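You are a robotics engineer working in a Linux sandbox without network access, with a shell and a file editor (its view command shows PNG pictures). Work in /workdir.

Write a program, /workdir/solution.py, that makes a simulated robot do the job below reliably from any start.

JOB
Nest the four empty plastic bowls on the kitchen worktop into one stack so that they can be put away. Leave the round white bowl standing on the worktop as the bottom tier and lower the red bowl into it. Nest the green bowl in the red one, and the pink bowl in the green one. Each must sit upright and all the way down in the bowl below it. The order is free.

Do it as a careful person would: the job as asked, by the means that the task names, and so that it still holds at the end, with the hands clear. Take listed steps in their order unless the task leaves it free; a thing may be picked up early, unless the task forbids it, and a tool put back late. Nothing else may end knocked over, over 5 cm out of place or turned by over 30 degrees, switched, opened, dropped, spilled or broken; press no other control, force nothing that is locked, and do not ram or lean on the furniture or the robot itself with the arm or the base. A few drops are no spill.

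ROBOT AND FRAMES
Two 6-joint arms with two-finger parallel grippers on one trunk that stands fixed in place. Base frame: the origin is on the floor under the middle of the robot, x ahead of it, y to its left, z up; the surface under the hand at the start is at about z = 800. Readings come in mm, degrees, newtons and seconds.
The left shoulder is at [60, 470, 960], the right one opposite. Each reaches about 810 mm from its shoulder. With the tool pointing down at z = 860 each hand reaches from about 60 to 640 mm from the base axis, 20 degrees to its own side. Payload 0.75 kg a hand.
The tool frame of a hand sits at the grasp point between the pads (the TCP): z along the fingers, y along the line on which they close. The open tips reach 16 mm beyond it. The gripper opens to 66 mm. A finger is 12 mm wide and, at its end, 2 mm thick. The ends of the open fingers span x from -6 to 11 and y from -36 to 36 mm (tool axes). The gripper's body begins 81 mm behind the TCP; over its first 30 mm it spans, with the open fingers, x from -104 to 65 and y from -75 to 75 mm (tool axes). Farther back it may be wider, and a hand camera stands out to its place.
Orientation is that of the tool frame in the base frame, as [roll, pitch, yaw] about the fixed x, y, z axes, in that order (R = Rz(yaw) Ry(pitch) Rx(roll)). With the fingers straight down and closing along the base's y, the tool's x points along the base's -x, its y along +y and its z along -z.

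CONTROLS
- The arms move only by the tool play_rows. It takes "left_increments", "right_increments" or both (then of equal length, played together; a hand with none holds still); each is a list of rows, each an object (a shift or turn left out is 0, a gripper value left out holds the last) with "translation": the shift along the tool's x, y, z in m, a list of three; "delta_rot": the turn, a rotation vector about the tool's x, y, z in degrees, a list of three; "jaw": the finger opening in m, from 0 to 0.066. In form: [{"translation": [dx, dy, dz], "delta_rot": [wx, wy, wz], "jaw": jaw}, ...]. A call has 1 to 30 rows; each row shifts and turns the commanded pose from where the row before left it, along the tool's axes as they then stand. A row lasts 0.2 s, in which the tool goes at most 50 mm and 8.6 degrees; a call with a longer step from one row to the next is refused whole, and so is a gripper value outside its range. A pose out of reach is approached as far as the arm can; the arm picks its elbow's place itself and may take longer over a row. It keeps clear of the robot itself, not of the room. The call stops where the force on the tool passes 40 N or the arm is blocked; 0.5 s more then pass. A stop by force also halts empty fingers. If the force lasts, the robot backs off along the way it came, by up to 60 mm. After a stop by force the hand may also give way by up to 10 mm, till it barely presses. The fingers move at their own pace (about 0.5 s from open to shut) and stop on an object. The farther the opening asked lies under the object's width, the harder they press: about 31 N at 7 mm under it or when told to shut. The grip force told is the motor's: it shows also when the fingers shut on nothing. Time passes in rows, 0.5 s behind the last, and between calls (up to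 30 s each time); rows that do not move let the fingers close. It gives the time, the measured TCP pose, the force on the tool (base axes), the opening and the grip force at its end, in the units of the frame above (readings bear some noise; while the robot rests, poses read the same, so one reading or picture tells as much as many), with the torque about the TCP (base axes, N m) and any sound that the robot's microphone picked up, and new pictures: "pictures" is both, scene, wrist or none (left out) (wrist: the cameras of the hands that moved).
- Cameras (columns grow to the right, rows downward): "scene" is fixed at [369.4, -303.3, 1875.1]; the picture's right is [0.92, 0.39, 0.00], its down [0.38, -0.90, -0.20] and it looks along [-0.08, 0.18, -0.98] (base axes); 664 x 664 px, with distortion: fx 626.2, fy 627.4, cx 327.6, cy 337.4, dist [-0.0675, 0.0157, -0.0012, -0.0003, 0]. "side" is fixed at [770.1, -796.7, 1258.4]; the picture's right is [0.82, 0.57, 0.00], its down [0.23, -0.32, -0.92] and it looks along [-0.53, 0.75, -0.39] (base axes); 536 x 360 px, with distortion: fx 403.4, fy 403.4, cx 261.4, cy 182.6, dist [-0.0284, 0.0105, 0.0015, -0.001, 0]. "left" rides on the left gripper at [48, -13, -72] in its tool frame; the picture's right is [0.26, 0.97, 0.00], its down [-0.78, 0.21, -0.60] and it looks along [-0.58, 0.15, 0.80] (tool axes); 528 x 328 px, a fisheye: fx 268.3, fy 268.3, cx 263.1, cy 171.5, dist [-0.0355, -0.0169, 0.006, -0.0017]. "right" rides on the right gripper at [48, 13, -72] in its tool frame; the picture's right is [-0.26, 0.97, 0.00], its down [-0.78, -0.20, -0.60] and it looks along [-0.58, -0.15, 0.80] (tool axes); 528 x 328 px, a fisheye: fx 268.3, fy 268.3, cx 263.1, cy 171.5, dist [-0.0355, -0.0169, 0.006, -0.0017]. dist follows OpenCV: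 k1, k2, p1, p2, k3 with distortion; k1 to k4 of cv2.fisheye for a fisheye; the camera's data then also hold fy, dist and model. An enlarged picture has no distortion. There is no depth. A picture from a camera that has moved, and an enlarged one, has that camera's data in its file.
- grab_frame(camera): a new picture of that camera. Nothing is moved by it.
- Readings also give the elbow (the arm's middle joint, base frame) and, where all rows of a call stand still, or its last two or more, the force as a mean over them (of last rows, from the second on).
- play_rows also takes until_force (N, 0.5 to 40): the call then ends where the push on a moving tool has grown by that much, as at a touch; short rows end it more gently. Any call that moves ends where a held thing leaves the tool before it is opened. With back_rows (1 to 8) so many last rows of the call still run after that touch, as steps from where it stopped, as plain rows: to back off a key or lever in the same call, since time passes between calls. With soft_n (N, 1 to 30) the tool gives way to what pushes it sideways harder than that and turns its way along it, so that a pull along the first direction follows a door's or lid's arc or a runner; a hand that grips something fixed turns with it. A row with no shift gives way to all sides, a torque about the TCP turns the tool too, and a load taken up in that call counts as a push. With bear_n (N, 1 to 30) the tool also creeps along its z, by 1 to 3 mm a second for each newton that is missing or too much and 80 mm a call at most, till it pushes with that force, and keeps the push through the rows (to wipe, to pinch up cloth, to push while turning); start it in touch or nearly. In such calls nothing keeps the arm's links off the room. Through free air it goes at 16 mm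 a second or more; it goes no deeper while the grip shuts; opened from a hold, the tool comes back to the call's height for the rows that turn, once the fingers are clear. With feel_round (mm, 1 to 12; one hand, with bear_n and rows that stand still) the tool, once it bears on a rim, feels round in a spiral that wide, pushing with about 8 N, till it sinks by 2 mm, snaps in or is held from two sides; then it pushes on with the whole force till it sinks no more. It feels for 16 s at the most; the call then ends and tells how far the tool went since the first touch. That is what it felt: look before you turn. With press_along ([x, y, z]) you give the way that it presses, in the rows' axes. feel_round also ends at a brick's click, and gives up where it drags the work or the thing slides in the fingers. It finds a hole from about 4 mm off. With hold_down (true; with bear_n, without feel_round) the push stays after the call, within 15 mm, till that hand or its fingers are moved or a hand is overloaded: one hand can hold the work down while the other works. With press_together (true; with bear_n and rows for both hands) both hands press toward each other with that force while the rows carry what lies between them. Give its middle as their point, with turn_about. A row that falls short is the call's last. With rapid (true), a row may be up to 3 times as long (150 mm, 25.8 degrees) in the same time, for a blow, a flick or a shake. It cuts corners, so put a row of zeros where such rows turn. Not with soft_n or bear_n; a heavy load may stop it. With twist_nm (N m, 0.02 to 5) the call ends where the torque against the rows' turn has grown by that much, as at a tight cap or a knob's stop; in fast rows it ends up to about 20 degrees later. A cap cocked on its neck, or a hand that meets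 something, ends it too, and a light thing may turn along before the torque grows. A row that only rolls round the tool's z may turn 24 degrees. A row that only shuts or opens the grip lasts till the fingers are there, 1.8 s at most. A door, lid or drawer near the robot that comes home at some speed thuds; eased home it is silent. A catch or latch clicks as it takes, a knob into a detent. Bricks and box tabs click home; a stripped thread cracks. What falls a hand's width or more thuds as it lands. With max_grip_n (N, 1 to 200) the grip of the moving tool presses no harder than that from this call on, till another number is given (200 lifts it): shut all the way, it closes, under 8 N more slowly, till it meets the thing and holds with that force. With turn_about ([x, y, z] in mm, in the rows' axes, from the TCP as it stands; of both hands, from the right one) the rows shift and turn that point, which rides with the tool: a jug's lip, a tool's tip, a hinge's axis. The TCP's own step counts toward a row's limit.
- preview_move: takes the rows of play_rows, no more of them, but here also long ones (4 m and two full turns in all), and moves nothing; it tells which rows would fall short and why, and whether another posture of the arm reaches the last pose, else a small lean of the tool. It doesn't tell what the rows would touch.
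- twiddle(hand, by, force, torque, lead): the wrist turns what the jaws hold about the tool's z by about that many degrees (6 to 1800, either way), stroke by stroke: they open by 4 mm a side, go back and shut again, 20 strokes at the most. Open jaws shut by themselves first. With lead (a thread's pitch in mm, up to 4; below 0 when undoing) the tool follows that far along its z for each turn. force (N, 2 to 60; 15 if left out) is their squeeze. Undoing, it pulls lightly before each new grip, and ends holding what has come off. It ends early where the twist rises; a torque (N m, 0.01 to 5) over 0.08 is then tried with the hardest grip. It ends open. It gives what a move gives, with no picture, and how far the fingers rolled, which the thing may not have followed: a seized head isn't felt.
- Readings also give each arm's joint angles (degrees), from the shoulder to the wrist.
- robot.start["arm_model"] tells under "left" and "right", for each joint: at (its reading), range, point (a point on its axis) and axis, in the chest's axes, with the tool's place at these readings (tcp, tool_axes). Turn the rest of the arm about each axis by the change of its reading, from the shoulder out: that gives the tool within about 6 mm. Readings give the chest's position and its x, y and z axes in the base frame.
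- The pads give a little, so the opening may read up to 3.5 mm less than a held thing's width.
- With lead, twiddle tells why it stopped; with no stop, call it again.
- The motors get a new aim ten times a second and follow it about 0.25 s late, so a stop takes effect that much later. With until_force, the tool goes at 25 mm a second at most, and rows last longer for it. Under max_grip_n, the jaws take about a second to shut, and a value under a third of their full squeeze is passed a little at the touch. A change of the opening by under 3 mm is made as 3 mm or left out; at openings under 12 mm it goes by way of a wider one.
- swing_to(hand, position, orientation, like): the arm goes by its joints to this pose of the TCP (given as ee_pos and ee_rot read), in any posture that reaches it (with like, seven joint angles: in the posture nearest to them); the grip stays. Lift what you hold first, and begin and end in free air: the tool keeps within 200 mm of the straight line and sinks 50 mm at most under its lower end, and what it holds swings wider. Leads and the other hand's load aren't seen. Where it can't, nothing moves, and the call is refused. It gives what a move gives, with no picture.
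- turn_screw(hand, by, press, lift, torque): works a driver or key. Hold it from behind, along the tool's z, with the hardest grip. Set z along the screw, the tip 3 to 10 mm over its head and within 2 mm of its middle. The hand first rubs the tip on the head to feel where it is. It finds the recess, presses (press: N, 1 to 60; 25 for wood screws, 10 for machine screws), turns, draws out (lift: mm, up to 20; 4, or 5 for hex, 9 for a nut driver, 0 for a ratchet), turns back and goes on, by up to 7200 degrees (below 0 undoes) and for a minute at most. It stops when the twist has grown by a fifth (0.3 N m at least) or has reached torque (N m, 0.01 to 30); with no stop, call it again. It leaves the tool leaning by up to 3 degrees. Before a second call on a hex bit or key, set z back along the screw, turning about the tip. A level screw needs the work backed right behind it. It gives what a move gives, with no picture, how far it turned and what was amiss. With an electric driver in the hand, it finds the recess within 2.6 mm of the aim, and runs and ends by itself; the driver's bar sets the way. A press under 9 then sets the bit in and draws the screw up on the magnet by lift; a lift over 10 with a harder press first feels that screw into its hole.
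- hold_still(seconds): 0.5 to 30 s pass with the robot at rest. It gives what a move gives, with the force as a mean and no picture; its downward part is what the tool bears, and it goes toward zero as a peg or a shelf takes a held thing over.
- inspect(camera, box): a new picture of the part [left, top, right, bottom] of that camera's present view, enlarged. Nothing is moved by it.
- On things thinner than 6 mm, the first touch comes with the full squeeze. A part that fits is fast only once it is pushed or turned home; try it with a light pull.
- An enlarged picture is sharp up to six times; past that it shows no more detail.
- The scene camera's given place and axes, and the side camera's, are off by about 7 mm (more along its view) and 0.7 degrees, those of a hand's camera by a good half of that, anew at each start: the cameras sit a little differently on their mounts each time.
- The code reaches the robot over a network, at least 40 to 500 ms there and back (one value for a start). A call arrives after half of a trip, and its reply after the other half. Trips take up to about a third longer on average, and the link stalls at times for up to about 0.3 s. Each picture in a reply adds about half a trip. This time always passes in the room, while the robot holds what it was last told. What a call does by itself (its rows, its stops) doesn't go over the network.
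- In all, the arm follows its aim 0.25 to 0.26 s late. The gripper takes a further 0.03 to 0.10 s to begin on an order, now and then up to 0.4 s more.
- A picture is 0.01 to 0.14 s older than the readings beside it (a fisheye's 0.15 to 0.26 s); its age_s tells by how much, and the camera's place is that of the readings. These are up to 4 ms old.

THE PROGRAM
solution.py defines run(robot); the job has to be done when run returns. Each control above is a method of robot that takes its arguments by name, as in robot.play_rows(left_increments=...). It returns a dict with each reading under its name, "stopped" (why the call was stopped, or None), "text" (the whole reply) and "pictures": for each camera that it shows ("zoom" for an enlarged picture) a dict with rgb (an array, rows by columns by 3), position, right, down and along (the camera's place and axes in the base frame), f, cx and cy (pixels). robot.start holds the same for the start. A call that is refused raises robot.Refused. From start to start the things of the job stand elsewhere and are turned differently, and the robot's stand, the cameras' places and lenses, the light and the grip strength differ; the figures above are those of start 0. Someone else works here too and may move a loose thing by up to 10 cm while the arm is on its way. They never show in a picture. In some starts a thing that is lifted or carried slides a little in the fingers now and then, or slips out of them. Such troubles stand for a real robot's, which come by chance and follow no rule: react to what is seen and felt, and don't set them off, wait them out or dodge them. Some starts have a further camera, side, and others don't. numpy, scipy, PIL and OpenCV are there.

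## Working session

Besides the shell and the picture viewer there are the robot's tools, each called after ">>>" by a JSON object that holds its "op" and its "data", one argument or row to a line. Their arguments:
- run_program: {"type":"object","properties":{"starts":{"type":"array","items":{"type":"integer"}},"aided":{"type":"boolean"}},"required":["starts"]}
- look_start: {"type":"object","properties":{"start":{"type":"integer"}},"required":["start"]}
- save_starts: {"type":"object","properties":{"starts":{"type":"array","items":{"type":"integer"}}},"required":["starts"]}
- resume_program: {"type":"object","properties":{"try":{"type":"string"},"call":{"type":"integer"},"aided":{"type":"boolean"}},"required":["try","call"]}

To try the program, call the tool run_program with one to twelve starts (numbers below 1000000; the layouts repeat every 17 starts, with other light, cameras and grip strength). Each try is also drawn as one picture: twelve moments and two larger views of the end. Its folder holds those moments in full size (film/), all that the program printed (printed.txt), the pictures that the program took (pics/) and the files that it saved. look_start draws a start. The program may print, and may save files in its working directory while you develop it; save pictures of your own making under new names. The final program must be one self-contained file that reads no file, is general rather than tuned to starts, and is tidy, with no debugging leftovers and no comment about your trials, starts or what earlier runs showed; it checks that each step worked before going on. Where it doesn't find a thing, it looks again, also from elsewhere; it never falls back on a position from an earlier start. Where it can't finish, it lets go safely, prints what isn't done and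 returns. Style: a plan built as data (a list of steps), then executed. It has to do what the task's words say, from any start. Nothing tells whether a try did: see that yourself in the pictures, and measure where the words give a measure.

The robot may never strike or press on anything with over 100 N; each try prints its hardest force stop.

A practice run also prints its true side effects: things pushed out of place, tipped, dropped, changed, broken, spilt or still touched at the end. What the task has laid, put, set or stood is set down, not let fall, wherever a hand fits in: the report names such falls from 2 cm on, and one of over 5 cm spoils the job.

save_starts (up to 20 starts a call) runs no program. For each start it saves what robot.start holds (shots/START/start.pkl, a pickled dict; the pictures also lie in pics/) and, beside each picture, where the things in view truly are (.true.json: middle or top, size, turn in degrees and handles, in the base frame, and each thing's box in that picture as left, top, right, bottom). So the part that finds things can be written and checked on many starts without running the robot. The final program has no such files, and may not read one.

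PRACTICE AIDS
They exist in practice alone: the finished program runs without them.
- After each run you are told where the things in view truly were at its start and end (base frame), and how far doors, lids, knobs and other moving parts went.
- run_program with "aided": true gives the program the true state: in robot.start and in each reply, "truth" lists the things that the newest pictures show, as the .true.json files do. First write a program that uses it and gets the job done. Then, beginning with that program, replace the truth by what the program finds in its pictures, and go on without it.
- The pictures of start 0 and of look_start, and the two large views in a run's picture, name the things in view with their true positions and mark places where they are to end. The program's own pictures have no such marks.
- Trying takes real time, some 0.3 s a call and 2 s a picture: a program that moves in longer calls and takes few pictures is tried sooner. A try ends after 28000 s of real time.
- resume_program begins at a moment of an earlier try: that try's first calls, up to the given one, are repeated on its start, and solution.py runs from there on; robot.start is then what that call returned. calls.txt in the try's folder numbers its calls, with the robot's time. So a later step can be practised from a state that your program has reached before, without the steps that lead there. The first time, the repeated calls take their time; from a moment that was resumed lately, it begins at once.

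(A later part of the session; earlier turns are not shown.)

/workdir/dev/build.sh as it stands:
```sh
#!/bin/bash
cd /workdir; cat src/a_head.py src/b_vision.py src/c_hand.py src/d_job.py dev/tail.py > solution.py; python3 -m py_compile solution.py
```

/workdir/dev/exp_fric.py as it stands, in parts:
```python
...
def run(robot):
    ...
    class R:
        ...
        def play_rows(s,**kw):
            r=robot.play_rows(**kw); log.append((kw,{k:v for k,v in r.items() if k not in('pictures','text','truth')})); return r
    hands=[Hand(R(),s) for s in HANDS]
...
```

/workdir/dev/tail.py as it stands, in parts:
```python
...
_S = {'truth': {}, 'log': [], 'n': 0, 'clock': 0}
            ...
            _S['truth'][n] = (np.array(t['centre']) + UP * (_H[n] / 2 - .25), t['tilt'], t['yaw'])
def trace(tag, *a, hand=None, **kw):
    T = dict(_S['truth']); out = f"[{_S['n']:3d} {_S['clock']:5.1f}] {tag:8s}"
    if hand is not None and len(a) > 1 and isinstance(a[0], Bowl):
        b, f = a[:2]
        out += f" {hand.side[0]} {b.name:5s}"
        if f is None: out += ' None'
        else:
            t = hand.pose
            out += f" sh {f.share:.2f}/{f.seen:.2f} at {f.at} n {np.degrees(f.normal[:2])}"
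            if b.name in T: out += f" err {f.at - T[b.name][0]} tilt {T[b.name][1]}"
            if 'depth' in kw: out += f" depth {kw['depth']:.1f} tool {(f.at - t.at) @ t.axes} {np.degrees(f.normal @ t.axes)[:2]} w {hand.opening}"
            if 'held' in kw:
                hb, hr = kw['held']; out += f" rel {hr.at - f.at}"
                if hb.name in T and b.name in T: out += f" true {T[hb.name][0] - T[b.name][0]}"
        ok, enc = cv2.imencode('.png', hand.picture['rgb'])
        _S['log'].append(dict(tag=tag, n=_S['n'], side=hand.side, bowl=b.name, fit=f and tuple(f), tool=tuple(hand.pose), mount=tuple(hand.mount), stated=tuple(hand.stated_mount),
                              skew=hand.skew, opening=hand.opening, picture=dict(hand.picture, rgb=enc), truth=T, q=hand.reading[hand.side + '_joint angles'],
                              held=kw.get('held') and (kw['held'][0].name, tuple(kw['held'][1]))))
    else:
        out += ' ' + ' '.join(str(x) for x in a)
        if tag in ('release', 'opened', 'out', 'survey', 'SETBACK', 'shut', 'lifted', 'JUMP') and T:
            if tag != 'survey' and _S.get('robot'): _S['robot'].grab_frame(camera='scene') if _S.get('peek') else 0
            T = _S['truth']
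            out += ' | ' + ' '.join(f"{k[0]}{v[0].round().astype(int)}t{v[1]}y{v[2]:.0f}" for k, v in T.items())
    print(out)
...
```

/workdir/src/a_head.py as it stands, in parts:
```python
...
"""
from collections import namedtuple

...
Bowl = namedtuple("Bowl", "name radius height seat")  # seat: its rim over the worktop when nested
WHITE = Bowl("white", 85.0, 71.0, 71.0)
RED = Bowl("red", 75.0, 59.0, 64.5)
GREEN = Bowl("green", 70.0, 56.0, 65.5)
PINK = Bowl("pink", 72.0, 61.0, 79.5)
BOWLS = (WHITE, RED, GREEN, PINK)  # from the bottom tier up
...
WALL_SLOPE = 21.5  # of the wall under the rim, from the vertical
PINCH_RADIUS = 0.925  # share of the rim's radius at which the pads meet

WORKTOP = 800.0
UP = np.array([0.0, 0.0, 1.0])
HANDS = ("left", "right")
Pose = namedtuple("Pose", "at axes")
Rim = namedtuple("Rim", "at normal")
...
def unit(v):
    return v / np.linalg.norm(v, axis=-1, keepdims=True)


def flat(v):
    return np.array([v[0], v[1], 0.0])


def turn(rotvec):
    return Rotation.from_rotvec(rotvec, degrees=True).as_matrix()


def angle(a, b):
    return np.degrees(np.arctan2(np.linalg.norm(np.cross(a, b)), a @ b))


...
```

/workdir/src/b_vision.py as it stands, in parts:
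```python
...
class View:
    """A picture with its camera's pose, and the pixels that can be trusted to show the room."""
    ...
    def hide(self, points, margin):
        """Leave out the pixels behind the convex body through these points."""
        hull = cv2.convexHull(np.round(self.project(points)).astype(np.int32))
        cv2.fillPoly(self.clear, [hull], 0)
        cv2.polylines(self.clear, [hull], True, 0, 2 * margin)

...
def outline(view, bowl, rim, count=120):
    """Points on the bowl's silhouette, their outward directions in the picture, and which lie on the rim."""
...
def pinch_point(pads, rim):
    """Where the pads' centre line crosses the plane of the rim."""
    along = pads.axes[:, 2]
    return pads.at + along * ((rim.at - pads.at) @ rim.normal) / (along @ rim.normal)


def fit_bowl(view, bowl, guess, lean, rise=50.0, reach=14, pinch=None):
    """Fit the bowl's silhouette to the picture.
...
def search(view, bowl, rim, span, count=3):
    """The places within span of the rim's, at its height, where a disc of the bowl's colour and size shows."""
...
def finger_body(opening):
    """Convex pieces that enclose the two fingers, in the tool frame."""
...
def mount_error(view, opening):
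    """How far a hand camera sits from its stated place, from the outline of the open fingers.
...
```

View /workdir/pics/m.png

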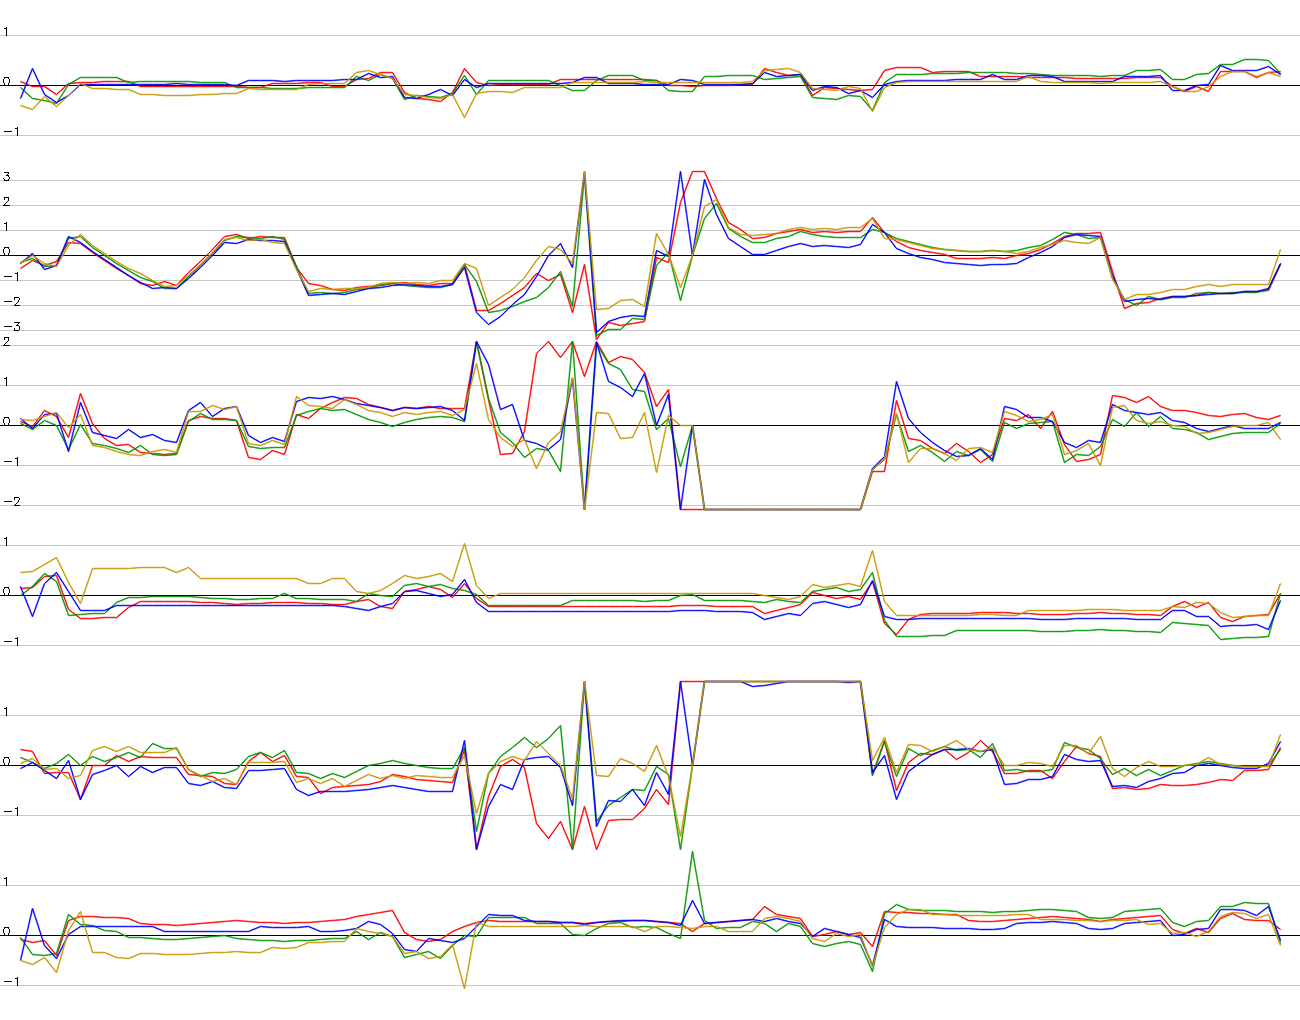

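```bash
cd /workdir && python3 - <<'EOF'
p='src/a_head.py'; s=open(p).read()
s=s.replace('PINK = Bowl("pink", 72.0, 61.0, 79.5)','PINK = Bowl("pink", 72.0, 61.0, 78.5)')
s=s.replace('RED = Bowl("red", 75.0, 59.0, 64.5)','RED = Bowl("red", 75.0, 59.0, 64.0)').replace('70.0, 56.0, 65.5','70.0, 56.0, 65.0')
s=s.replace('''PINCH_RADIUS = 0.925''','''FLAT = 36.0  # the walls have ten flats, and a bowl sinks deepest where its flats lie on those below
PINCH_RADIUS = 0.925''')
s=s.replace('''def angle(a, b):''','''def turn_between(before, after):
    """The rotation vector that takes one set of axes to the other, in the first."""
    return Rotation.from_matrix(before.T @ after).as_rotvec(degrees=True)


def angle(a, b):''')
s=s.replace('''def turn(rotvec):''','''def at_height(point, height):
    return flat(point) + height * UP


def apart(a, b):
    """The distance between two points as seen from above."""
    return np.linalg.norm(flat(a - b))


def turn(rotvec):''')
open(p,'w').write(s)
EOF
cat > src/c_hand.py <<'EOF'
# ---------------------------------------------------------------- moving

OPEN = 66.0
TIP = 16.0  # from the TCP to the fingertips
PADS_X = 3.0  # the pads' centre line in the tool frame
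WRIST_SPARE = 14.0  # the wrist stays this far inside the arm's full stretch
STRETCHED = 62.0  # with less bend in the elbow, the joints' friction alone can read as 40 N


class Setback(Exception):
    """A step did not go as planned; the job is looked at afresh."""


def backed(pose, distance):
    return Pose(pose.at - distance * pose.axes[:, 2], pose.axes)


def swung(pose, pivot, rotvec):
    rotation = turn(rotvec)
    return Pose(pivot + rotation @ (pose.at - pivot), rotation @ pose.axes)


class Hand:
    """One arm with its gripper and camera. Its poses are the readings, corrected by what the camera has seen."""

    def __init__(self, robot, side):
        self.robot, self.side = robot, side
        self.reading = start = robot.start
        joints = np.array(start["arm_model"][side]["point"])
        self.shoulder = start["chest position"] + joints[1] @ np.array(start["chest axes"])
        self.stretch = np.linalg.norm(joints[3] - joints[1]) + np.linalg.norm(joints[5] - joints[3])
        self.length = np.linalg.norm(start["arm_model"][side]["tcp"] - joints[5])
        self.inward = 1.0 if side == "left" else -1.0  # the side of the tool's y that the camera sees best
        self.slack = np.zeros(2)  # how far the aims of shoulder and elbow lead these joints
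        self.skew = np.eye(3)  # the true tool axes in the read ones
        self.levelled = False
        self.bias = np.zeros(3)  # a place as this hand reads it, less the same as the overhead camera does
        self.bowl = self.grip = None  # what it holds, and that bowl's rim in the tool frame
        tool, camera = self.pose, View(start["pictures"][side]).pose
        self.stated_mount = self.mount = Pose((camera.at - tool.at) @ tool.axes, tool.axes.T @ camera.axes)
        self.backdrop = start["pictures"][side]["rgb"] if self.opening > OPEN - 1 else 0

    @property
    def pose(self):
        axes = Rotation.from_euler("xyz", self.reading[self.side + "_ee_rot"], degrees=True).as_matrix()
        return Pose(np.array(self.reading[self.side + "_ee_pos"], float), axes @ self.skew)

    @property
    def opening(self):
        return self.reading[self.side + "_width"]

    @property
    def pinching(self):
        return 1.0 < self.opening < 7.0

    @property
    def held(self):
        """The rim of the bowl in the fingers."""
        tool = self.pose
        return Rim(tool.at + tool.axes @ self.grip.at, tool.axes @ self.grip.normal)

    # geometry

    def bearing(self, point):
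        x, y, _ = point - self.shoulder
        return np.degrees(np.arctan2(y, x))

    def heading(self, point, aside=0.0):
        """Level axes whose x points from the shoulder toward the point, or so many degrees aside."""
        return turn(UP * (self.bearing(point) + aside))

    def distance(self, point):
        return apart(point, self.shoulder)

    def wrist(self, pose):
        return pose.at - self.length * (pose.axes @ self.skew.T)[:, 2]

    def pitches(self, pose):
        """The upper arm's angle over the level, and the forearm's over the upper arm, with the tool at this pose."""
        arm = self.wrist(pose) - self.shoulder
        half = np.degrees(np.arccos(min(np.linalg.norm(arm) / self.stretch, 1.0)))
        return np.array([90 - angle(arm, UP) + half, -2 * half])

    def within_reach(self, pose, pivot):
        """The pose, leant outward about the pivot as far as the arm needs to get there."""
        for lean in range(25):
            leant = swung(pose, pivot, -lean * self.heading(pivot)[:, 1])
            if np.linalg.norm(self.wrist(leant) - self.shoulder) < self.stretch - WRIST_SPARE:
                break
        return leant

    def pinch_pose(self, bowl, rim, depth, aside=0.0):
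        """The pose with the fingertips this deep on the bowl's wall, on the side toward the shoulder."""
        outward = unit(np.cross(self.heading(rim.at, aside)[:, 1], rim.normal))
        slope = np.radians(WALL_SLOPE)
        z = outward * np.sin(slope) - rim.normal * np.cos(slope)
        y = (outward * np.cos(slope) + rim.normal * np.sin(slope)) * self.inward
        x = np.cross(y, z)
        return Pose(rim.at - outward * PINCH_RADIUS * bowl.radius + z * (depth - TIP) - x * PADS_X,
                    np.column_stack([x, y, z]))

    def grip_axes(self):
        """The held bowl's axes in the tool frame: x from the pads across the bowl, z up out of it."""
        normal = self.grip.normal
        along = unit(np.cross(normal, [0, self.inward, 0]))
        return np.column_stack([np.cross(along, normal), along, normal])

    def corner(self):
        """How many degrees round from the pads the held bowl's wall has a corner between two flats."""
        if self.opening < 2.7:
            return FLAT / 2
        x, y, _ = (self.grip.at - [PADS_X, 0, 0]) @ self.grip_axes()
        return np.clip(1.4 * np.degrees(np.arctan2(y, x)), -FLAT / 2, FLAT / 2)  # the pads straddle one

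    def carrying(self, at, aside=0.0):
        """The tool pose that holds the bowl level at this place."""
        axes = self.heading(at, aside) @ self.grip_axes().T
        return self.within_reach(Pose(at - axes @ self.grip.at, axes), at)

    # motion

    def path(self, goal, pace, arc):
        """Poses up to the goal, about pace mm apart and closer at both ends; an arc goes round the shoulder."""
        start = self.pose
        lean = self.heading(start.at).T @ start.axes
        swing = turn_between(lean, self.heading(goal.at).T @ goal.axes)
        count = int(1.25 * max(np.linalg.norm(goal.at - start.at) / pace, np.linalg.norm(swing) / 5)) + 1
        even = np.linspace(0, 1, count + 1)[1:]
        for share in even - 0.5 * np.sin(2 * np.pi * even) / (2 * np.pi):
            at = start.at + share * (goal.at - start.at)
            if arc:
                wanted = self.distance(start.at) + share * (self.distance(goal.at) - self.distance(start.at))
                at = at + self.heading(at)[:, 0] * (wanted - self.distance(at))
            yield Pose(at, self.heading(at) @ lean @ turn(swing * share))

    def aims(self, poses):
        """The poses, each led by what shoulder and elbow need to break free of their friction where they reverse."""
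        before, pitches = self.slack, self.pitches(self.pose)
        for pose in poses:
            last, pitches = pitches, self.pitches(pose)
            most = np.array([self.distance(pose.at) / 520, 0.4])
            self.slack = np.clip(self.slack + 8 * (pitches - last), -most, most)
            heading = self.heading(self.wrist(pose))
            lift = -heading[:, 1]
            elbow = self.shoulder + turn(lift * pitches[0]) @ heading[:, 0] * self.stretch / 2
            lead = self.slack - before
            yield swung(swung(pose, elbow, lift * lead[1]), self.shoulder, lift * lead[0])

    def rows(self, aims):
        at, axes = self.pose.at, self.pose.axes @ self.skew.T
        for aim in aims:
            shift, twist = aim.at - at, turn_between(axes, aim.axes @ self.skew.T)
            parts = int(max(np.linalg.norm(shift) / 48, np.linalg.norm(twist) / 8.2)) + 1
            for _ in range(parts):
                yield {"translation": (shift @ axes / parts / 1000).tolist(), "delta_rot": (twist / parts).tolist()}
                at, axes = at + shift / parts, axes @ turn(twist / parts)

    def play(self, rows):
        """Play the rows. Returns False if the friction of the stretched arm has tripped the force stop."""
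        for first in range(0, len(rows), 30):
            self.reading = self.robot.play_rows(**{self.side + "_increments": rows[first:first + 30]})
            stopped = self.reading["stopped"]
            if stopped:
                self.slack = np.zeros(2)
                if "force" in stopped and -self.pitches(self.pose)[1] < STRETCHED:
                    return False
                raise Setback(f"the {self.side} hand was {stopped}")
        return True

    def move(self, goal, pace=30.0, arc=False, jaw=None, within=np.inf):
        """Go to the pose, and make up for the joints' give until the TCP is within so many mm of it."""
        corrections = 3
        for _ in range(10):
            rows = [*self.rows(self.aims(self.path(goal, pace, arc))), {}]
            if jaw is not None:
                rows[0]["jaw"] = jaw / 1000
            if self.play(rows):
                trace('moved', self, goal)
                if not corrections or np.linalg.norm(goal.at - self.pose.at) < within:
                    return
                corrections, pace = corrections - 1, 8.0
        raise Setback(f"the {self.side} hand is held up")

    def set_jaw(self, opening):
        self.play([{"jaw": opening / 1000}])

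    def back_out(self, distance):
        """Draw the fingers back along their own line."""
        tool = self.pose
        self.move(self.within_reach(backed(tool, distance), tool.at), pace=12)

    def hover(self, bearing, distance, height):
        at = at_height(self.shoulder, height) + turn(UP * -bearing * self.inward)[:, 0] * distance
        goal = self.pinch_pose(RED, Rim(at, UP), TIP)
        if np.linalg.norm(goal.at - self.pose.at) > 30 or self.opening < OPEN - 1:
            self.move(goal, arc=True, jaw=OPEN)

    def park(self):
        """Draw the hand back over the robot's own deck, out of the overhead camera's way."""
        self.hover(55, 330, WORKTOP + 230)

    # sight

    def look(self):
        """A view from the hand's camera, with the fingers left out."""
        picture = self.robot.grab_frame(camera=self.side)["pictures"][self.side]
        if not self.levelled and self.opening > OPEN - 1:
            # The brightest of several pictures shows the dark fingers against a light ground.
            self.backdrop = np.maximum(self.backdrop, picture["rgb"])
            error = mount_error(View(dict(picture, rgb=self.backdrop), self.stated_mount), self.opening)
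            self.mount = Pose(self.stated_mount.at + error, self.stated_mount.axes)
        trace('picture', self, picture)
        tool = self.pose
        view = View(picture, Pose(tool.at + tool.axes @ self.mount.at, tool.axes @ self.mount.axes))
        for piece in finger_body(self.opening):
            view.hide(tool.at + piece @ tool.axes.T, 3)
        return view

    def level_by(self, rim):
        """Take this upright bowl's normal for the true vertical. Returns its rim as corrected by that."""
        tool = self.pose
        axis = np.cross(rim.normal, UP)
        correction = turn(axis / max(np.linalg.norm(axis), 1e-9) * angle(rim.normal, UP))
        self.skew = self.skew @ tool.axes.T @ correction @ tool.axes
        self.levelled = True
        return Rim(tool.at + correction @ (rim.at - tool.at), UP)

    def measure_grip(self, view):
        """Find how the bowl lies in the fingers. Returns whether it was seen there."""
        tool = self.pose
        pads = Pose(tool.at + PADS_X * tool.axes[:, 0], tool.axes)
        guesses = [tool.axes @ turn([0, 0, twist]) for twist in (0, -14, 14)]
        fit = best([fit_bowl(view, self.bowl, Rim(tool.at + axes @ self.grip.at, axes @ self.grip.normal), 10,
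                             reach=20, pinch=pads) for axes in guesses], 0.15)
        trace('held', self.bowl, fit, hand=self, depth=fit and TIP - (pinch_point(pads, fit) - pads.at) @ tool.axes[:, 2])
        if fit:
            self.grip = Rim((fit.at - tool.at) @ tool.axes, fit.normal @ tool.axes)
        return bool(fit) and self.pinching


EOF
cat >> src/b_vision.py <<'EOF'

def best(fits, share):
    """The fit that the picture confirms most, if it confirms at least this share of the outline."""
    return max((fit for fit in fits if fit and fit.share >= share), key=lambda fit: fit.share, default=None)


def find_bowl(view, bowl, near, span, share, **looseness):
    return best([fit_bowl(view, bowl, rim, **looseness) for rim in search(view, bowl, Rim(near, UP), span)], share)


def white_around(view, bowl, rim, guess, reach):
    """Fit what shows of the white bowl beside another that is in or over it."""
    view = copy.copy(view)
    view.clear = view.clear.copy()
    view.hide(outline(view, bowl, rim)[0], 2)
    fit = fit_bowl(view, WHITE, Rim(guess, UP), lean=0.7, rise=4, reach=reach)
    return fit if fit and fit.share > max(0.09, 0.45 * fit.seen) else None


EOF
sed -i 's/^from collections import namedtuple/import copy\nfrom collections import namedtuple/' src/a_head.py
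cat > src/d_job.py <<'EOF'
# ---------------------------------------------------------------- the job

GRIP_DEPTH = 16.0  # of the fingertips, from the rim down the wall
HOVER = 110.0  # the hand looks at a bowl from this far back along the fingers
HEADROOM = 26.0  # between a carried bowl and the rims that it passes over
TIP_FLOOR = 64.0  # in the stack, the fingertips stay this high over the worktop, clear of the rims
REACH = 712.0  # from the shoulder to a bowl that the hand still holds level with ease
LEANING = 25.0  # a bowl can be picked up this much farther away
ROUNDS = 12

Step = namedtuple("Step", "action hand bowl spot", defaults=[None])


def seat_in(white, bowl):
    """Where the bowl's rim comes to lie in a stack whose white rim is here."""
    return white + UP * (bowl.seat - WHITE.height)


class Job:
    def __init__(self, robot):
        self.robot = robot
        self.hands = [Hand(robot, side) for side in HANDS]
        self.places = {}  # of the white bowl and the loose ones, as the overhead camera has them
        self.top = WHITE  # the uppermost bowl in the stack
        self.seated = {WHITE: True}  # for the nested bowls that were checked: whether they sit as they should
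        self.corners = None  # the bearing of the corners of the bowls in the stack
        self.row = None  # where the bowls stood at first: along there the worktop is known to be sound

    # finding things

    def overhead(self):
        return View(self.robot.grab_frame(camera="scene")["pictures"]["scene"])

    def lookouts(self):
        """Views of the worktop, each with the hand that took it: from overhead first, then from the hands."""
        yield self.overhead(), None
        for hand in self.hands:
            for bearing in (60, 35, 10, -15):
                hand.hover(bearing, 500, WORKTOP + 200)
                yield hand.look(), hand
            hand.park()
            yield self.overhead(), None

    def survey(self):
        """Find the stack and the bowls that are not yet in it."""
        places, top = {}, None
        for view, hand in self.lookouts():
            near, span = (hand.pose.at, 330) if hand else (np.array([450.0, 0, 0]), 650)
            bias = hand.bias if hand else 0
            looseness = dict(lean=6, rise=15, reach=14) if hand else dict(lean=1, rise=2, reach=6)
            for bowl in reversed(BOWLS):
                if bowl is top:
                    break
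                if bowl in places:
                    continue
                fit = find_bowl(view, bowl, at_height(near, WORKTOP + bowl.height), span, 0.5, **looseness)
                trace('found', hand and hand.side, bowl.name, fit and (fit.at, round(fit.share, 2)))
                if not fit:
                    continue
                white = fit if bowl is WHITE else white_around(
                    view, bowl, fit, at_height(fit.at, WORKTOP + WHITE.height), looseness["reach"])
                if white and white.share > 0.3 and apart(white.at, fit.at) < 30:
                    places[WHITE], top = at_height(white.at - bias, WORKTOP + WHITE.height), bowl
                    break
                places[bowl] = at_height(fit.at - bias, WORKTOP + bowl.height)
            missing = [bowl for bowl in BOWLS[BOWLS.index(top or self.top):] if bowl not in places and bowl is not top]
            if top and not missing:
                break
        else:
            raise Setback("not in sight: " + ", ".join(f"the {bowl.name} bowl" for bowl in missing or [WHITE]))
        for hand in self.hands:
            hand.park()
        self.places, self.top = places, top
        self.row = self.row or list(places.values())
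        trace('survey', self.top.name)

    def refind_stack(self, hand):
        """Look from overhead for a stack that is no longer where it was."""
        view = self.overhead()
        view.hide(outline(view, hand.bowl, Rim(hand.held.at - hand.bias, UP))[0], 2)
        fit = find_bowl(view, self.top, seat_in(self.places[WHITE], self.top), 150, 0.25, lean=1, rise=2, reach=6)
        trace('refind', fit)
        if fit:
            self.places[WHITE] = at_height(fit.at, WORKTOP + WHITE.height)
        return bool(fit)

    def sight(self, hand, bowl, expected, upright):
        """The bowl's rim as the hand's camera sees it. An upright bowl also shows the hand the true vertical."""
        fit = find_bowl(hand.look(), bowl, expected, 140, 0.35, lean=3 if hand.levelled and upright else 8)
        trace('sight', bowl, fit, hand=hand)
        if not fit:
            raise Setback(f"the {hand.side} hand does not see the {bowl.name} bowl")
        if abs(fit.at[2] - expected[2]) > 35 or angle(fit.normal, UP) > 35:
            raise Setback(f"the {bowl.name} bowl does not stand upright on the worktop")
        if upright and angle(fit.normal, UP) < (4 if hand.levelled else 12):
            return hand.level_by(fit)
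        return Rim(fit.at, fit.normal)

    # planning

    def free_spots(self, bowl, gone=()):
        """Places along the row of bowls where this one can stand clear of the others."""
        xs, ys, _ = np.transpose(self.row)
        spots = [np.array([xs.min(), y, WORKTOP + bowl.height]) for y in np.arange(ys.min(), ys.max() + 4, 4.0)]
        return [spot for spot in spots
                if all(apart(spot, at) > bowl.radius + other.radius + 22
                       for other, at in self.places.items() if other is not bowl and other not in gone)]

    def route(self, bowl):
        """The steps that bring a loose bowl into the stack: by one hand, or passed on by way of the worktop."""
        at, stack = self.places[bowl], self.places[WHITE]

        def strain(hand, start, end):
            return max(hand.distance(start) - LEANING, hand.distance(end))

        hand = min(self.hands, key=lambda hand: strain(hand, at, stack))
        direct = strain(hand, at, stack)
        giver, taker = (min(self.hands, key=lambda hand: hand.distance(end)) for end in (at, stack))
        spots = self.free_spots(bowl, gone=BOWLS[1:BOWLS.index(bowl)])
        relays = [max(strain(giver, at, spot), strain(taker, spot, stack)) for spot in spots]
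        steps = []
        if direct > REACH and min(relays, default=direct) < direct - 20:
            hand = taker
            steps = [Step(self.pick, giver, bowl), Step(self.set_down, giver, bowl, spots[np.argmin(relays)])]
        return steps + [Step(self.pick, hand, bowl), Step(self.nest, hand, bowl), Step(self.check, hand, bowl)]

    def plan(self):
        hand = min(self.hands, key=lambda hand: hand.distance(self.places[WHITE]))
        mending = {True: [], None: [self.check], False: [self.pick, self.nest, self.check]}[self.seated.get(self.top)]
        steps = [Step(action, hand, self.top) for action in mending]
        for bowl in BOWLS[BOWLS.index(self.top) + 1:]:
            steps += self.route(bowl)
        return steps

    # the steps

    def roomiest_side(self, hand, bowl):
        """How many degrees aside to pinch a loose bowl so that the outer finger misses its neighbours."""
        at = self.places[bowl]

        def room(aside):
            finger = at - hand.heading(at, aside)[:, 0] * (bowl.radius + 22)
            return min([20] + [apart(finger, p) - other.radius for other, p in self.places.items() if other is not bowl])

        return max((0, 15, -15, 30, -30, 45, -45), key=room)

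    def pick(self, hand, bowl):
        """Pinch the bowl's wall and lift it, looking on the way down and starting anew if it has been moved."""
        loose = bowl in self.places
        listed = self.places[bowl] if loose else seat_in(self.places[WHITE], bowl)
        rim, stage = Rim(listed + hand.bias, UP), 0
        depth, jaw = (GRIP_DEPTH, 40) if loose else (np.clip(bowl.seat - 67, 7, GRIP_DEPTH), 22)
        for attempt in range(12):
            aside = self.roomiest_side(hand, bowl) if loose else 0
            pose = hand.pinch_pose(bowl, rim, depth, aside)
            goal = hand.within_reach(backed(pose, (HOVER, 45, 0)[stage]), pose.at)
            if stage:
                hand.move(goal, pace=15, jaw=jaw, within=3)
            else:
                hand.move(goal, arc=True, jaw=OPEN)
            expected, rim = rim, self.sight(hand, bowl, rim.at, loose)
            if apart(rim.at, expected.at) > (45, 18, 10)[stage]:
                trace('JUMP', apart(rim.at, expected.at))
                if stage:
                    hand.back_out(60)
                if loose:
                    self.places[bowl] = at_height(rim.at - hand.bias, listed[2])
                stage = 0
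            elif stage < 2:
                stage += 1
            else:
                break
        else:
            raise Setback(f"the {bowl.name} bowl does not stay where it is")
        if loose and attempt == 2:
            hand.bias = rim.at - listed
        pose = hand.pinch_pose(bowl, rim, depth, aside)
        trace('before shut', (pose.at - hand.pose.at) @ pose.axes, aside)
        if np.linalg.norm(pose.at - hand.pose.at) > 3:
            hand.move(hand.within_reach(pose, pose.at), pace=8, within=2)
        hand.set_jaw(0)
        trace('shut', hand.opening)
        if not hand.pinching:
            raise Setback(f"the fingers missed the wall of the {bowl.name} bowl")
        hand.bowl, hand.grip = bowl, Rim((rim.at - pose.at) @ pose.axes, rim.normal @ pose.axes)
        if not loose:
            self.top = BOWLS[BOWLS.index(bowl) - 1]
        tool = hand.pose
        hand.move(hand.within_reach(Pose(tool.at + 22 * UP, tool.axes), tool.at), pace=12)
        if not hand.measure_grip(hand.look()):
            raise Setback(f"the {bowl.name} bowl is not in the hand")

    def carry(self, hand, to, aside=0.0):
        """Take the held bowl to above this place, high enough to pass over the others."""
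        height = WORKTOP + hand.bias[2] + WHITE.height + HEADROOM + hand.bowl.height
        if hand.held.at[2] < height - 10:
            hand.move(hand.carrying(at_height(hand.held.at, height)), pace=20, within=8)
            trace('lifted')
        hand.move(hand.carrying(at_height(to, height), aside), pace=25, within=6)

    def let_go(self, hand, opening):
        trace('release')
        hand.set_jaw(opening)
        hand.bowl = None
        trace('opened')
        tool = hand.pose
        hand.back_out(40)
        trace('out', (hand.pose.at - tool.at) @ tool.axes)

    def nest(self, hand, bowl):
        """Lower the held bowl into the stack, looking on the way down and starting anew if that has been moved."""
        white, origin, stage = self.places[WHITE] + hand.bias, hand.held.at, 0
        for _ in range(12):
            if self.top is WHITE:
                self.corners = hand.bearing(white) + hand.corner()
            if not stage:
                corner = hand.bearing(white) + hand.corner()
                aside = (self.corners - corner + FLAT / 2) % FLAT - FLAT / 2
                trace('aside', aside, hand.corner())
                self.carry(hand, white, aside)
            else:
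                seat = seat_in(white, bowl)
                level = hand.carrying(seat, aside)
                tips = backed(level, -TIP).at[2] - (white[2] - WHITE.height)
                gap = 35 if stage == 1 else np.clip(TIP_FLOOR - tips, 4, 14)
                hand.move(hand.carrying(seat + UP * gap, aside), pace=10, within=3)
            view = hand.look()
            if stage < 2 and not hand.measure_grip(view):
                raise Setback(f"the {bowl.name} bowl is no longer in the hand")
            fit = white_around(view, bowl, hand.held, white, 14 if stage else 30)
            trace('base', WHITE, fit, hand=hand, held=(bowl, hand.held))
            if not fit:
                self.carry(hand, origin)
                if not self.refind_stack(hand):
                    raise Setback("the stack is not in sight")
                white, stage = self.places[WHITE] + hand.bias, 0
                continue
            moved, white = apart(fit.at, white), fit.at
            self.places[WHITE] = at_height(white - hand.bias, WORKTOP + WHITE.height)
            if moved > (20, 10, 7)[stage]:
                trace('JUMP', moved)
                stage = 0
            elif stage < 2:
                stage += 1
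            else:
                break
        else:
            raise Setback("the stack does not stay where it is")
        trace('gap', gap, hand.held.at - seat_in(white, bowl))
        self.let_go(hand, WHITE.radius - bowl.radius)
        self.top = bowl
        self.places.pop(bowl, None)
        self.seated.pop(bowl, None)

    def set_down(self, hand, bowl, spot):
        self.carry(hand, spot + hand.bias)
        for gap in (25, 1):
            hand.measure_grip(hand.look())
            hand.move(hand.carrying(spot + hand.bias + UP * gap), pace=10, within=3)
        self.let_go(hand, 30)
        self.places[bowl] = spot
        hand.park()

    def check(self, hand, bowl):
        """See that the bowl sits upright and all the way down in the stack."""
        seat = seat_in(self.places[WHITE] + hand.bias, bowl)
        pose = hand.pinch_pose(bowl, Rim(seat, UP), GRIP_DEPTH)
        hand.move(hand.within_reach(backed(pose, HOVER), pose.at), arc=True, jaw=OPEN)
        view = hand.look()
        fit = find_bowl(view, bowl, seat, 140, 0.35, lean=10)
        trace('after', bowl, fit, hand=hand)
        white = fit and white_around(view, bowl, fit, fit.at + UP * (WHITE.height - bowl.seat), 14)
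        if not white:
            raise Setback(f"the {bowl.name} bowl is not in the stack")
        trace('after', WHITE, white, hand=hand, held=(bowl, Rim(fit.at, fit.normal)))
        self.places[WHITE] = at_height(white.at - hand.bias, WORKTOP + WHITE.height)
        proud = fit.at[2] - seat_in(white.at, bowl)[2]
        self.seated[bowl] = bool(angle(fit.normal, UP) < 7 and proud < (3 if bowl is PINK else 6))
        trace('verdict', self.seated[bowl], round(proud, 1), round(angle(fit.normal, UP), 1))
        hand.park()
        if not self.seated[bowl]:
            self.corners += 0.4 * FLAT
            raise Setback(f"the {bowl.name} bowl does not sit upright and all the way down")

    def free_hands(self):
        """Put down what is held, and draw both hands back."""
        for hand in self.hands:
            if hand.bowl and hand.pinching:
                spot = min(self.free_spots(hand.bowl), key=lambda spot: apart(spot, hand.held.at) + hand.distance(spot))
                self.set_down(hand, hand.bowl, spot)
            hand.bowl = None
            if hand.pose.at[2] < WORKTOP + 140:
                hand.set_jaw(max(hand.opening, 12))
                hand.back_out(70)
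            hand.park()

    def run(self):
        for hand in self.hands:
            hand.park()
            hand.look()
        for _ in range(ROUNDS):
            try:
                self.free_hands()
                self.survey()
                steps = self.plan()
                if not steps:
                    return
                for action, hand, bowl, spot in steps:
                    trace('STEP', action.__name__, hand.side, bowl.name, spot)
                    action(hand, bowl) if spot is None else action(hand, bowl, spot)
            except (Setback, self.robot.Refused) as setback:
                trace('SETBACK', setback)


def run(robot):
    Job(robot).run()
EOF
python3 - <<'EOF'
p='/workdir/dev/tail.py'; s=open(p).read()
s=s.replace('''def trace(tag, *a, hand=None, **kw):
''','''ROUNDS = 5
def trace(tag, *a, hand=None, **kw):
    if tag == 'picture':
        a[0].picture = a[1]; return
    if tag == 'moved':
        h, g = a; r = h.reading; H = h.heading(g.at)
        print(f"      mv {_S['n']} {h.side[0]} miss {(h.pose.at - g.at) @ H} q3 {r[h.side + '_joint angles'][3]} F {np.array(r[h.side + '_ft_force']) @ H} w {h.opening}"); return
''')
open(p,'w').write(s)
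EOF
dev/build.sh
```

```text
(no output)
```

>>> {"op": "run_program", "data": {
  "starts": [0,2,3,4,6,7,8,9,10,12,13,39],
  "aided": true
}}

```text
start 0: the program ran to its end; ended at 102 s after 73 calls; force stops 0; side effects: none; picture: runs/009_start0/film.png
truly, at the start (base frame, mm): soup bowl middle [414.0, -336.0, 830.0], turned -141.0 degrees; soup bowl middle [405.0, -100.0, 836.0], turned -90.0 degrees; dessert bowl middle [383.0, 89.0, 828.0], turned -85.0 degrees; coconut bowl middle [400.0, 250.0, 831.0], turned -90.0 degrees
truly, at the end (base frame, mm): soup bowl middle [399.0, -98.0, 834.0], turned -112.0 degrees; soup bowl middle [400.0, -98.0, 836.0], turned -90.0 degrees; dessert bowl middle [399.0, -98.0, 837.0], turned -113.0 degrees; coconut bowl middle [399.0, -98.0, 848.0], turned -113.0 degrees
  nest left pink None
[ 58  81.0] aside    -3.259144342719935 18.0
      mv 59 l miss [-0.8  0.5 -0.5] q3 126.9 F [  1.6   1.5 -11.2] w 2.0
[ 59  83.1] lifted    | r[ 401 -102  863]t1y-110 w[ 402 -102  871]t0y-89 g[ 402 -102  865]t1y-111 p[401 257 957]t1y-87
      mv 60 l miss [ 2.3  3.5 -4.4] q3 53.7 F [-26.3  -0.1  -5.1] w 2.0
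      mv 61 l miss [-0.7  0.  -3.9] q3 55.0 F [32.2  0.2  1.8] w 2.0
[ 62  88.4] held     l pink  sh 0.26/0.45 at [402.7 -98.5 951.1] n [ 0.5 -1.6] err [ 1.7  7.5 -0.2] tilt 1 depth 18.1 tool [ 4.8 61.6 23.2] [ 0.1 21.8] w 2.0
[ 62  88.4] base     l white sh 0.17/0.17 at [404.  -95.2 868. ] n [ 0. -0.] err [ 2.   6.8 -3.2] tilt 0 rel [-1.3 -3.3 83.1] true [-1. -4. 80.]
      mv 63 l miss [-0.2 -2.9  0.8] q3 63.9 F [19.2 -0.6  0.3] w 2.0
[ 64  90.7] held     l pink  sh 0.25/0.44 at [401.3 -96.7 910.8] n [ 0.4 -0. ] err [ 3.3  8.3 -0.4] tilt 1 depth 17.8 tool [ 5.  61.6 23.4] [ 0.2 21.7] w 2.0
[ 64  90.7] base     l white sh 0.16/0.16 at [405.8 -95.4 868. ] n [0. 0.] err [ 3.8  6.6 -3.2] tilt 0 rel [-4.6 -1.3 42.8] true [-4. -3. 40.]
      mv 65 l miss [1.5 0.4 4.2] q3 66.2 F [ 4.2 -0.1  6.1] w 2.0
      mv 66 l miss [1.  0.3 1.7] q3 66.7 F [7.6 0.  8.2] w 2.0
[ 67  93.6] base     l white sh 0.16/0.27 at [408.7 -92.2 878.2] n [-0.5  0.1] err [ 5.7 10.8  6.9] tilt 0 rel [-2.2 -4.   3.6] true [ 0. -2. 13.]
[ 67  93.6] gap      4.0 [-2.2 -4.  -3.9]
[ 67  93.6] release   | r[ 402 -102  863]t1y-111 w[ 403 -103  871]t0y-89 g[ 402 -103  865]t1y-111 p[ 403 -105  884]t3y-117
[ 68  94.9] opened    | r[ 401 -101  865]t2y-111 w[ 402 -102  872]t2y-89 g[ 401 -101  867]t3y-112 p[ 402 -101  886]t5y-116
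      mv 69 l miss [ 0.3 -0.  -1. ] q3 69.4 F [24.2 -0.  -2.1] w 13.2
[ 69  96.7] out      [ -0.   -0.1 -39. ] | r[399 -98 863]t1y-112 w[400 -98 871]t0y-90 g[399 -98 865]t1y-113 p[399 -98 878]t1y-113
[ 69  96.7] STEP     check left pink None
      mv 70 l miss [-0.3  2.2  0.3] q3 69.9 F [ 2.3  1.3 -6.8] w 65.7
[ 71  98.2] after    l pink  sh 0.81/0.92 at [401.1 -90.3 877.5] n [1.5 1.3] err [ 2.1  7.7 -0.8] tilt 1
[ 71  98.2] after    l white sh 0.49/0.62 at [401.  -90.2 870.6] n [0.2 0.2] err [ 1.   7.8 -0.6] tilt 0 rel [ 0.1 -0.2  6.8] true [-1.  0.  7.]
[ 71  98.2] verdict  True -0.7 2.0
      mv 72 l miss [-1.5 -1.8  1.3] q3 127.9 F [11.9 -1.1  4.7] w 65.7
[ 73 101.9] found    None pink (array([389.3, -91.3, 863.5]), np.float64(0.98))
[ 73 101.9] survey   pink | r[399 -98 863]t1y-112 w[400 -98 871]t0y-90 g[399 -98 865]t1y-113 p[399 -98 878]t1y-113

start 2: the program ran to its end; ended at 142 s after 94 calls; force stops 0; side effects: none; picture: runs/009_start2/film.png
truly, at the start (base frame, mm): soup bowl middle [474.0, -374.0, 830.0], turned -171.0 degrees; soup bowl middle [466.0, -142.0, 836.0], turned 21.0 degrees; dessert bowl middle [436.0, 61.0, 828.0], turned -88.0 degrees; coconut bowl middle [455.0, 315.0, 831.0], turned -85.0 degrees
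truly, at the end (base frame, mm): soup bowl middle [462.0, -141.0, 834.0], turned -156.0 degrees; soup bowl middle [463.0, -142.0, 836.0], turned 23.0 degrees; dessert bowl middle [462.0, -141.0, 836.0], turned -120.0 degrees; coconut bowl middle [462.0, -141.0, 848.0], turned -120.0 degrees
truly, parts that move: bike handlebar turns from -60 (shut) to 60 (open) degrees: -42 at the start, -42 to -42 on the way, -42 at the end
 3 depth 17.5 tool [  8.9 -61.3  23.8] [  2.5 -21.6] w 2.1
[ 81 123.3] STEP     nest right pink None
[ 81 123.3] aside    0.7217601987672282 18.0
      mv 82 r miss [-0.1 -0.5 -1.4] q3 75.4 F [-1.4 -0.8 -9.6] w 2.1
[ 82 125.7] lifted    | r[ 464 -141  863]t0y-160 w[ 463 -142  871]t0y23 g[ 464 -142  864]t0y-124 p[441  27 954]t1y-107
      mv 83 r miss [-0.7  3.8  1.9] q3 105.2 F [16.7  1.7 -0.2] w 2.1
[ 84 128.4] held     r pink  sh 0.26/0.47 at [ 463.2 -147.4  958.3] n [ 0.3 -1.1] err [-0.8 -0.4  1. ] tilt 1 depth 15.7 tool [  9.5 -61.5  25.2] [  2.8 -21.2] w 2.1
[ 84 128.4] base     r white sh 0.15/0.23 at [ 463.2 -142.2  870.7] n [0. 0.] err [ 0.2 -0.2 -0.6] tilt 0 rel [-0.  -5.2 87.6] true [ 1. -5. 86.]
      mv 85 r miss [ 0.3 -2.6  0.9] q3 108.5 F [ 3.  -1.5  6.3] w 2.1
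[ 86 130.9] held     r pink  sh 0.27/0.47 at [ 464.6 -144.2  915. ] n [0.3 0.1] err [-1.4  0.8  1.8] tilt 0 depth 17.0 tool [  9.  -61.3  24.4] [  2.8 -21.7] w 2.1
[ 86 130.9] base     r white sh 0.17/0.19 at [ 463.  -141.   870.7] n [ 0. -0.] err [-0.   1.  -0.5] tilt 0 rel [ 1.6 -3.3 44.3] true [ 3. -3. 42.]
      mv 87 r miss [-0.3  0.3  0.1] q3 111.0 F [ 2.5 -0.3  5.9] w 2.1
[ 88 133.2] base     r white sh 0.17/0.18 at [ 463.1 -140.2  870.5] n [-0. -0.] err [ 0.1  1.8 -0.7] tilt 0 rel [-0.5 -0.6 11.6] true [ 2.  0. 10.]
[ 88 133.2] gap      4.0 [-0.5 -0.6  4.1]
[ 88 133.2] release   | r[ 464 -141  863]t0y-159 w[ 463 -142  871]t0y23 g[ 464 -142  864]t0y-123 p[ 465 -142  881]t1y-120
[ 89 134.9] opened    | r[ 462 -141  863]t1y-158 w[ 463 -142  871]t0y23 g[ 462 -141  865]t1y-121 p[ 462 -141  878]t1y-121
      mv 90 r miss [ 0.5 -0.2  1.9] q3 111.9 F [14.2  0.1 -3.4] w 12.9
[ 90 136.9] out      [  0.3  -1.2 -41.5] | r[ 462 -141  863]t0y-156 w[ 463 -142  871]t0y23 g[ 462 -141  864]t0y-120 p[ 462 -141  878]t0y-120
[ 90 136.9] STEP     check right pink None
      mv 91 r miss [-1.7  1.  -1.4] q3 110.7 F [ 0.3  1.1 -8.2] w 66.1
[ 92 138.4] after    r pink  sh 0.80/0.85 at [ 463.  -143.1  877. ] n [-1.  -1.1] err [ 1.  -2.1 -1.3] tilt 0
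[ 92 138.4] after    r white sh 0.42/0.54 at [ 463.7 -144.1  870.5] n [ 0. -0.] err [ 0.7 -2.1 -0.8] tilt 0 rel [-0.7  1.   6.5] true [-1.  1.  7.]
[ 92 138.4] verdict  True -1.0 1.5
      mv 93 r miss [-0.2 -2.2  1.4] q3 128.8 F [10.5 -1.2  2.5] w 66.1
[ 94 141.3] found    None pink (array([ 475.7, -120.6,  862.7]), np.float64(1.0))
[ 94 141.3] survey   pink | r[ 462 -141  863]t0y-156 w[ 463 -142  871]t0y23 g[ 462 -141  864]t0y-120 p[ 462 -141  878]t0y-120

start 3: the program ran to its end; ended at 131 s after 93 calls; force stops 0; side effects: none; picture: runs/009_start3/film.png
truly, at the start (base frame, mm): soup bowl middle [500.0, -401.0, 830.0], turned -83.0 degrees; soup bowl middle [587.0, -120.0, 836.0], turned -103.0 degrees; dessert bowl middle [450.0, 80.0, 828.0], turned -90.0 degrees; coconut bowl middle [446.0, 316.0, 831.0], turned -179.0 degrees
truly, at the end (base frame, mm): soup bowl middle [578.0, -122.0, 834.0], turned -60.0 degrees; soup bowl middle [579.0, -121.0, 836.0], turned -101.0 degrees; dessert bowl middle [578.0, -122.0, 836.0], turned -130.0 degrees; coconut bowl middle [578.0, -122.0, 848.0], turned 122.0 degrees
truly, parts that move: bike handlebar turns from -60 (shut) to 60 (open) degrees: -42 at the start, -42 to -42 on the way, -42 at the end
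9 -5.1] tilt 4 depth 17.7 tool [ 10.5 -61.5  22.8] [  3.7 -20.8] w 2.2
[ 80 114.0] STEP     nest right pink None
[ 80 114.0] aside    -0.6048478813971983 18.0
      mv 81 r miss [-1.1 -1.8  0.1] q3 78.3 F [ 1.3 -1.6 -9.6] w 2.2
[ 81 116.1] lifted    | r[ 581 -123  863]t0y-62 w[ 581 -122  871]t0y-102 g[ 581 -123  864]t0y-134 p[451  -8 956]t1y140
      mv 82 r miss [1.  3.6 3. ] q3 69.8 F [-20.4  -0.1  -4.2] w 2.2
[ 83 118.5] held     r pink  sh 0.25/0.43 at [ 579.8 -116.9  955.4] n [ 0.5 -1. ] err [ 2.8 -6.9 -3.8] tilt 2 depth 17.6 tool [ 11.2 -61.3  23.3] [  4. -21.] w 2.2
[ 83 118.5] base     r white sh 0.20/0.20 at [ 583.2 -128.3  865.4] n [-0.  0.] err [ 2.2 -6.3 -5.8] tilt 0 rel [-3.5 11.3 90. ] true [-4. 12. 88.]
      mv 84 r miss [-1.3 -0.3  0.2] q3 76.1 F [2.4 0.3 4.9] w 2.2
[ 85 120.9] held     r pink  sh 0.25/0.43 at [ 581.9 -128.8  908.1] n [0.4 0.3] err [ 1.9 -4.8 -3.1] tilt 1 depth 18.3 tool [ 10.6 -61.2  22.8] [  3.9 -21.3] w 2.2
[ 85 120.9] base     r white sh 0.17/0.17 at [ 583.4 -126.9  865.4] n [-0.  0.] err [ 2.4 -4.9 -5.9] tilt 0 rel [-1.5 -2.  42.8] true [-1. -2. 40.]
      mv 86 r miss [0.5 0.3 2.2] q3 78.2 F [2.5 1.  6.8] w 2.2
[ 87 122.7] base     r white sh 0.16/0.16 at [ 582.9 -125.   865.9] n [0. 0.] err [ 1.9 -3.  -5.4] tilt 0 rel [ 0.8 -1.4 13.1] true [ 1.  0. 11.]
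[ 87 122.7] gap      4.0 [ 0.8 -1.4  5.6]
[ 87 122.7] release   | r[ 581 -122  863]t0y-62 w[ 581 -122  871]t0y-102 g[ 582 -122  864]t0y-134 p[ 582 -122  882]t1y123
[ 88 124.5] opened    | r[ 580 -122  863]t1y-61 w[ 580 -121  871]t0y-101 g[ 579 -123  866]t3y-132 p[ 579 -124  884]t2y124
      mv 89 r miss [ 0.5 -2.5 -3.4] q3 80.1 F [21.1  0.  -3.6] w 13.2
[ 89 126.2] out      [  2.2   0.8 -36.5] | r[ 578 -122  863]t0y-60 w[ 579 -121  871]t0y-101 g[ 578 -122  864]t0y-130 p[ 578 -122  878]t0y122
[ 89 126.2] STEP     check right pink None
      mv 90 r miss [-0.2  2.1  1.3] q3 81.3 F [13.2  0.8 -3.5] w 66.0
[ 91 127.6] after    r pink  sh 0.79/0.81 at [ 580.5 -128.8  871. ] n [-1.8 -1.2] err [ 2.5 -6.8 -7.3] tilt 0
[ 91 127.6] after    r white sh 0.50/0.53 at [ 581.5 -128.9  864.4] n [-0.1  0.3] err [ 2.5 -7.9 -6.8] tilt 0 rel [-1.   0.1  6.6] true [-1. -1.  7.]
[ 91 127.6] verdict  True -0.9 2.2
      mv 92 r miss [-1.1 -0.1  1.8] q3 127.2 F [11.9 -2.2  3. ] w 66.0
[ 93 131.2] found    None pink (array([ 572.5, -130.1,  861.7]), np.float64(0.57))
[ 93 131.2] survey   pink | r[ 578 -122  863]t0y-60 w[ 579 -121  871]t0y-101 g[ 578 -122  864]t0y-130 p[ 578 -122  878]t0y122

start 4: the program ran to its end; ended at 180 s after 121 calls; force stops 0; side effects: none; picture: runs/009_start4/film.png
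truly, at the start (base frame, mm): soup bowl middle [521.0, -333.0, 830.0], turned -89.0 degrees; soup bowl middle [536.0, -150.0, 836.0], turned -84.0 degrees; dessert bowl middle [496.0, 51.0, 828.0], turned 117.0 degrees; coconut bowl middle [501.0, 293.0, 831.0], turned -117.0 degrees
truly, at the end (base frame, mm): soup bowl middle [532.0, -152.0, 834.0], turned -46.0 degrees; soup bowl middle [530.0, -152.0, 836.0], turned -83.0 degrees; dessert bowl middle [532.0, -151.0, 836.0], turned 99.0 degrees; coconut bowl middle [532.0, -151.0, 848.0], turned -153.0 degrees
41421867
      mv 107 r miss [-1.  -0.9 -0.4] q3 67.2 F [ 0.6 -0.4 -8.7] w 3.8
[107 161.6] lifted    | r[ 529 -152  863]t0y-47 w[ 530 -152  871]t0y-83 g[ 529 -152  864]t0y98 p[493  20 954]t1y-140
      mv 108 r miss [-1.6  2.   0.2] q3 96.0 F [18.4  0.5 -1.4] w 3.8
[109 164.2] held     r pink  sh 0.26/0.46 at [ 514.7 -150.3  959.5] n [ 1.1 -0.8] err [-6.3  4.7  4.3] tilt 1 depth 21.8 tool [  7.8 -61.4  19.5] [  1.1 -21.7] w 3.8
[109 164.2] base     r white sh 0.19/0.19 at [ 525.3 -146.3  872.7] n [ 0. -0.] err [-4.7  5.7  1.4] tilt 0 rel [-10.5  -3.9  86.9] true [-9. -3. 84.]
      mv 110 r miss [ 0.3 -2.6  1.8] q3 97.8 F [ 1.8 -0.9  5.4] w 3.8
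      mv 111 r miss [ 0.3  0.9 -0.3] q3 97.9 F [-2.8 -0.9  2.7] w 3.8
[112 167.9] held     r pink  sh 0.25/0.47 at [ 524.8 -144.7  914.6] n [-0.4  0.4] err [-7.2  6.3  4.4] tilt 1 depth 21.3 tool [  7.2 -61.5  19.9] [  0.6 -21.6] w 3.8
[112 167.9] base     r white sh 0.17/0.17 at [ 525.6 -145.3  872.9] n [0. 0.] err [-4.4  6.7  1.7] tilt 0 rel [-0.7  0.6 41.7] true [ 2.  1. 39.]
      mv 113 r miss [0.8 2.5 2.2] q3 99.6 F [2.5 0.  7. ] w 3.5
      mv 114 r miss [1.3 1.8 1.6] q3 99.8 F [4.4 3.3 8.8] w 3.5
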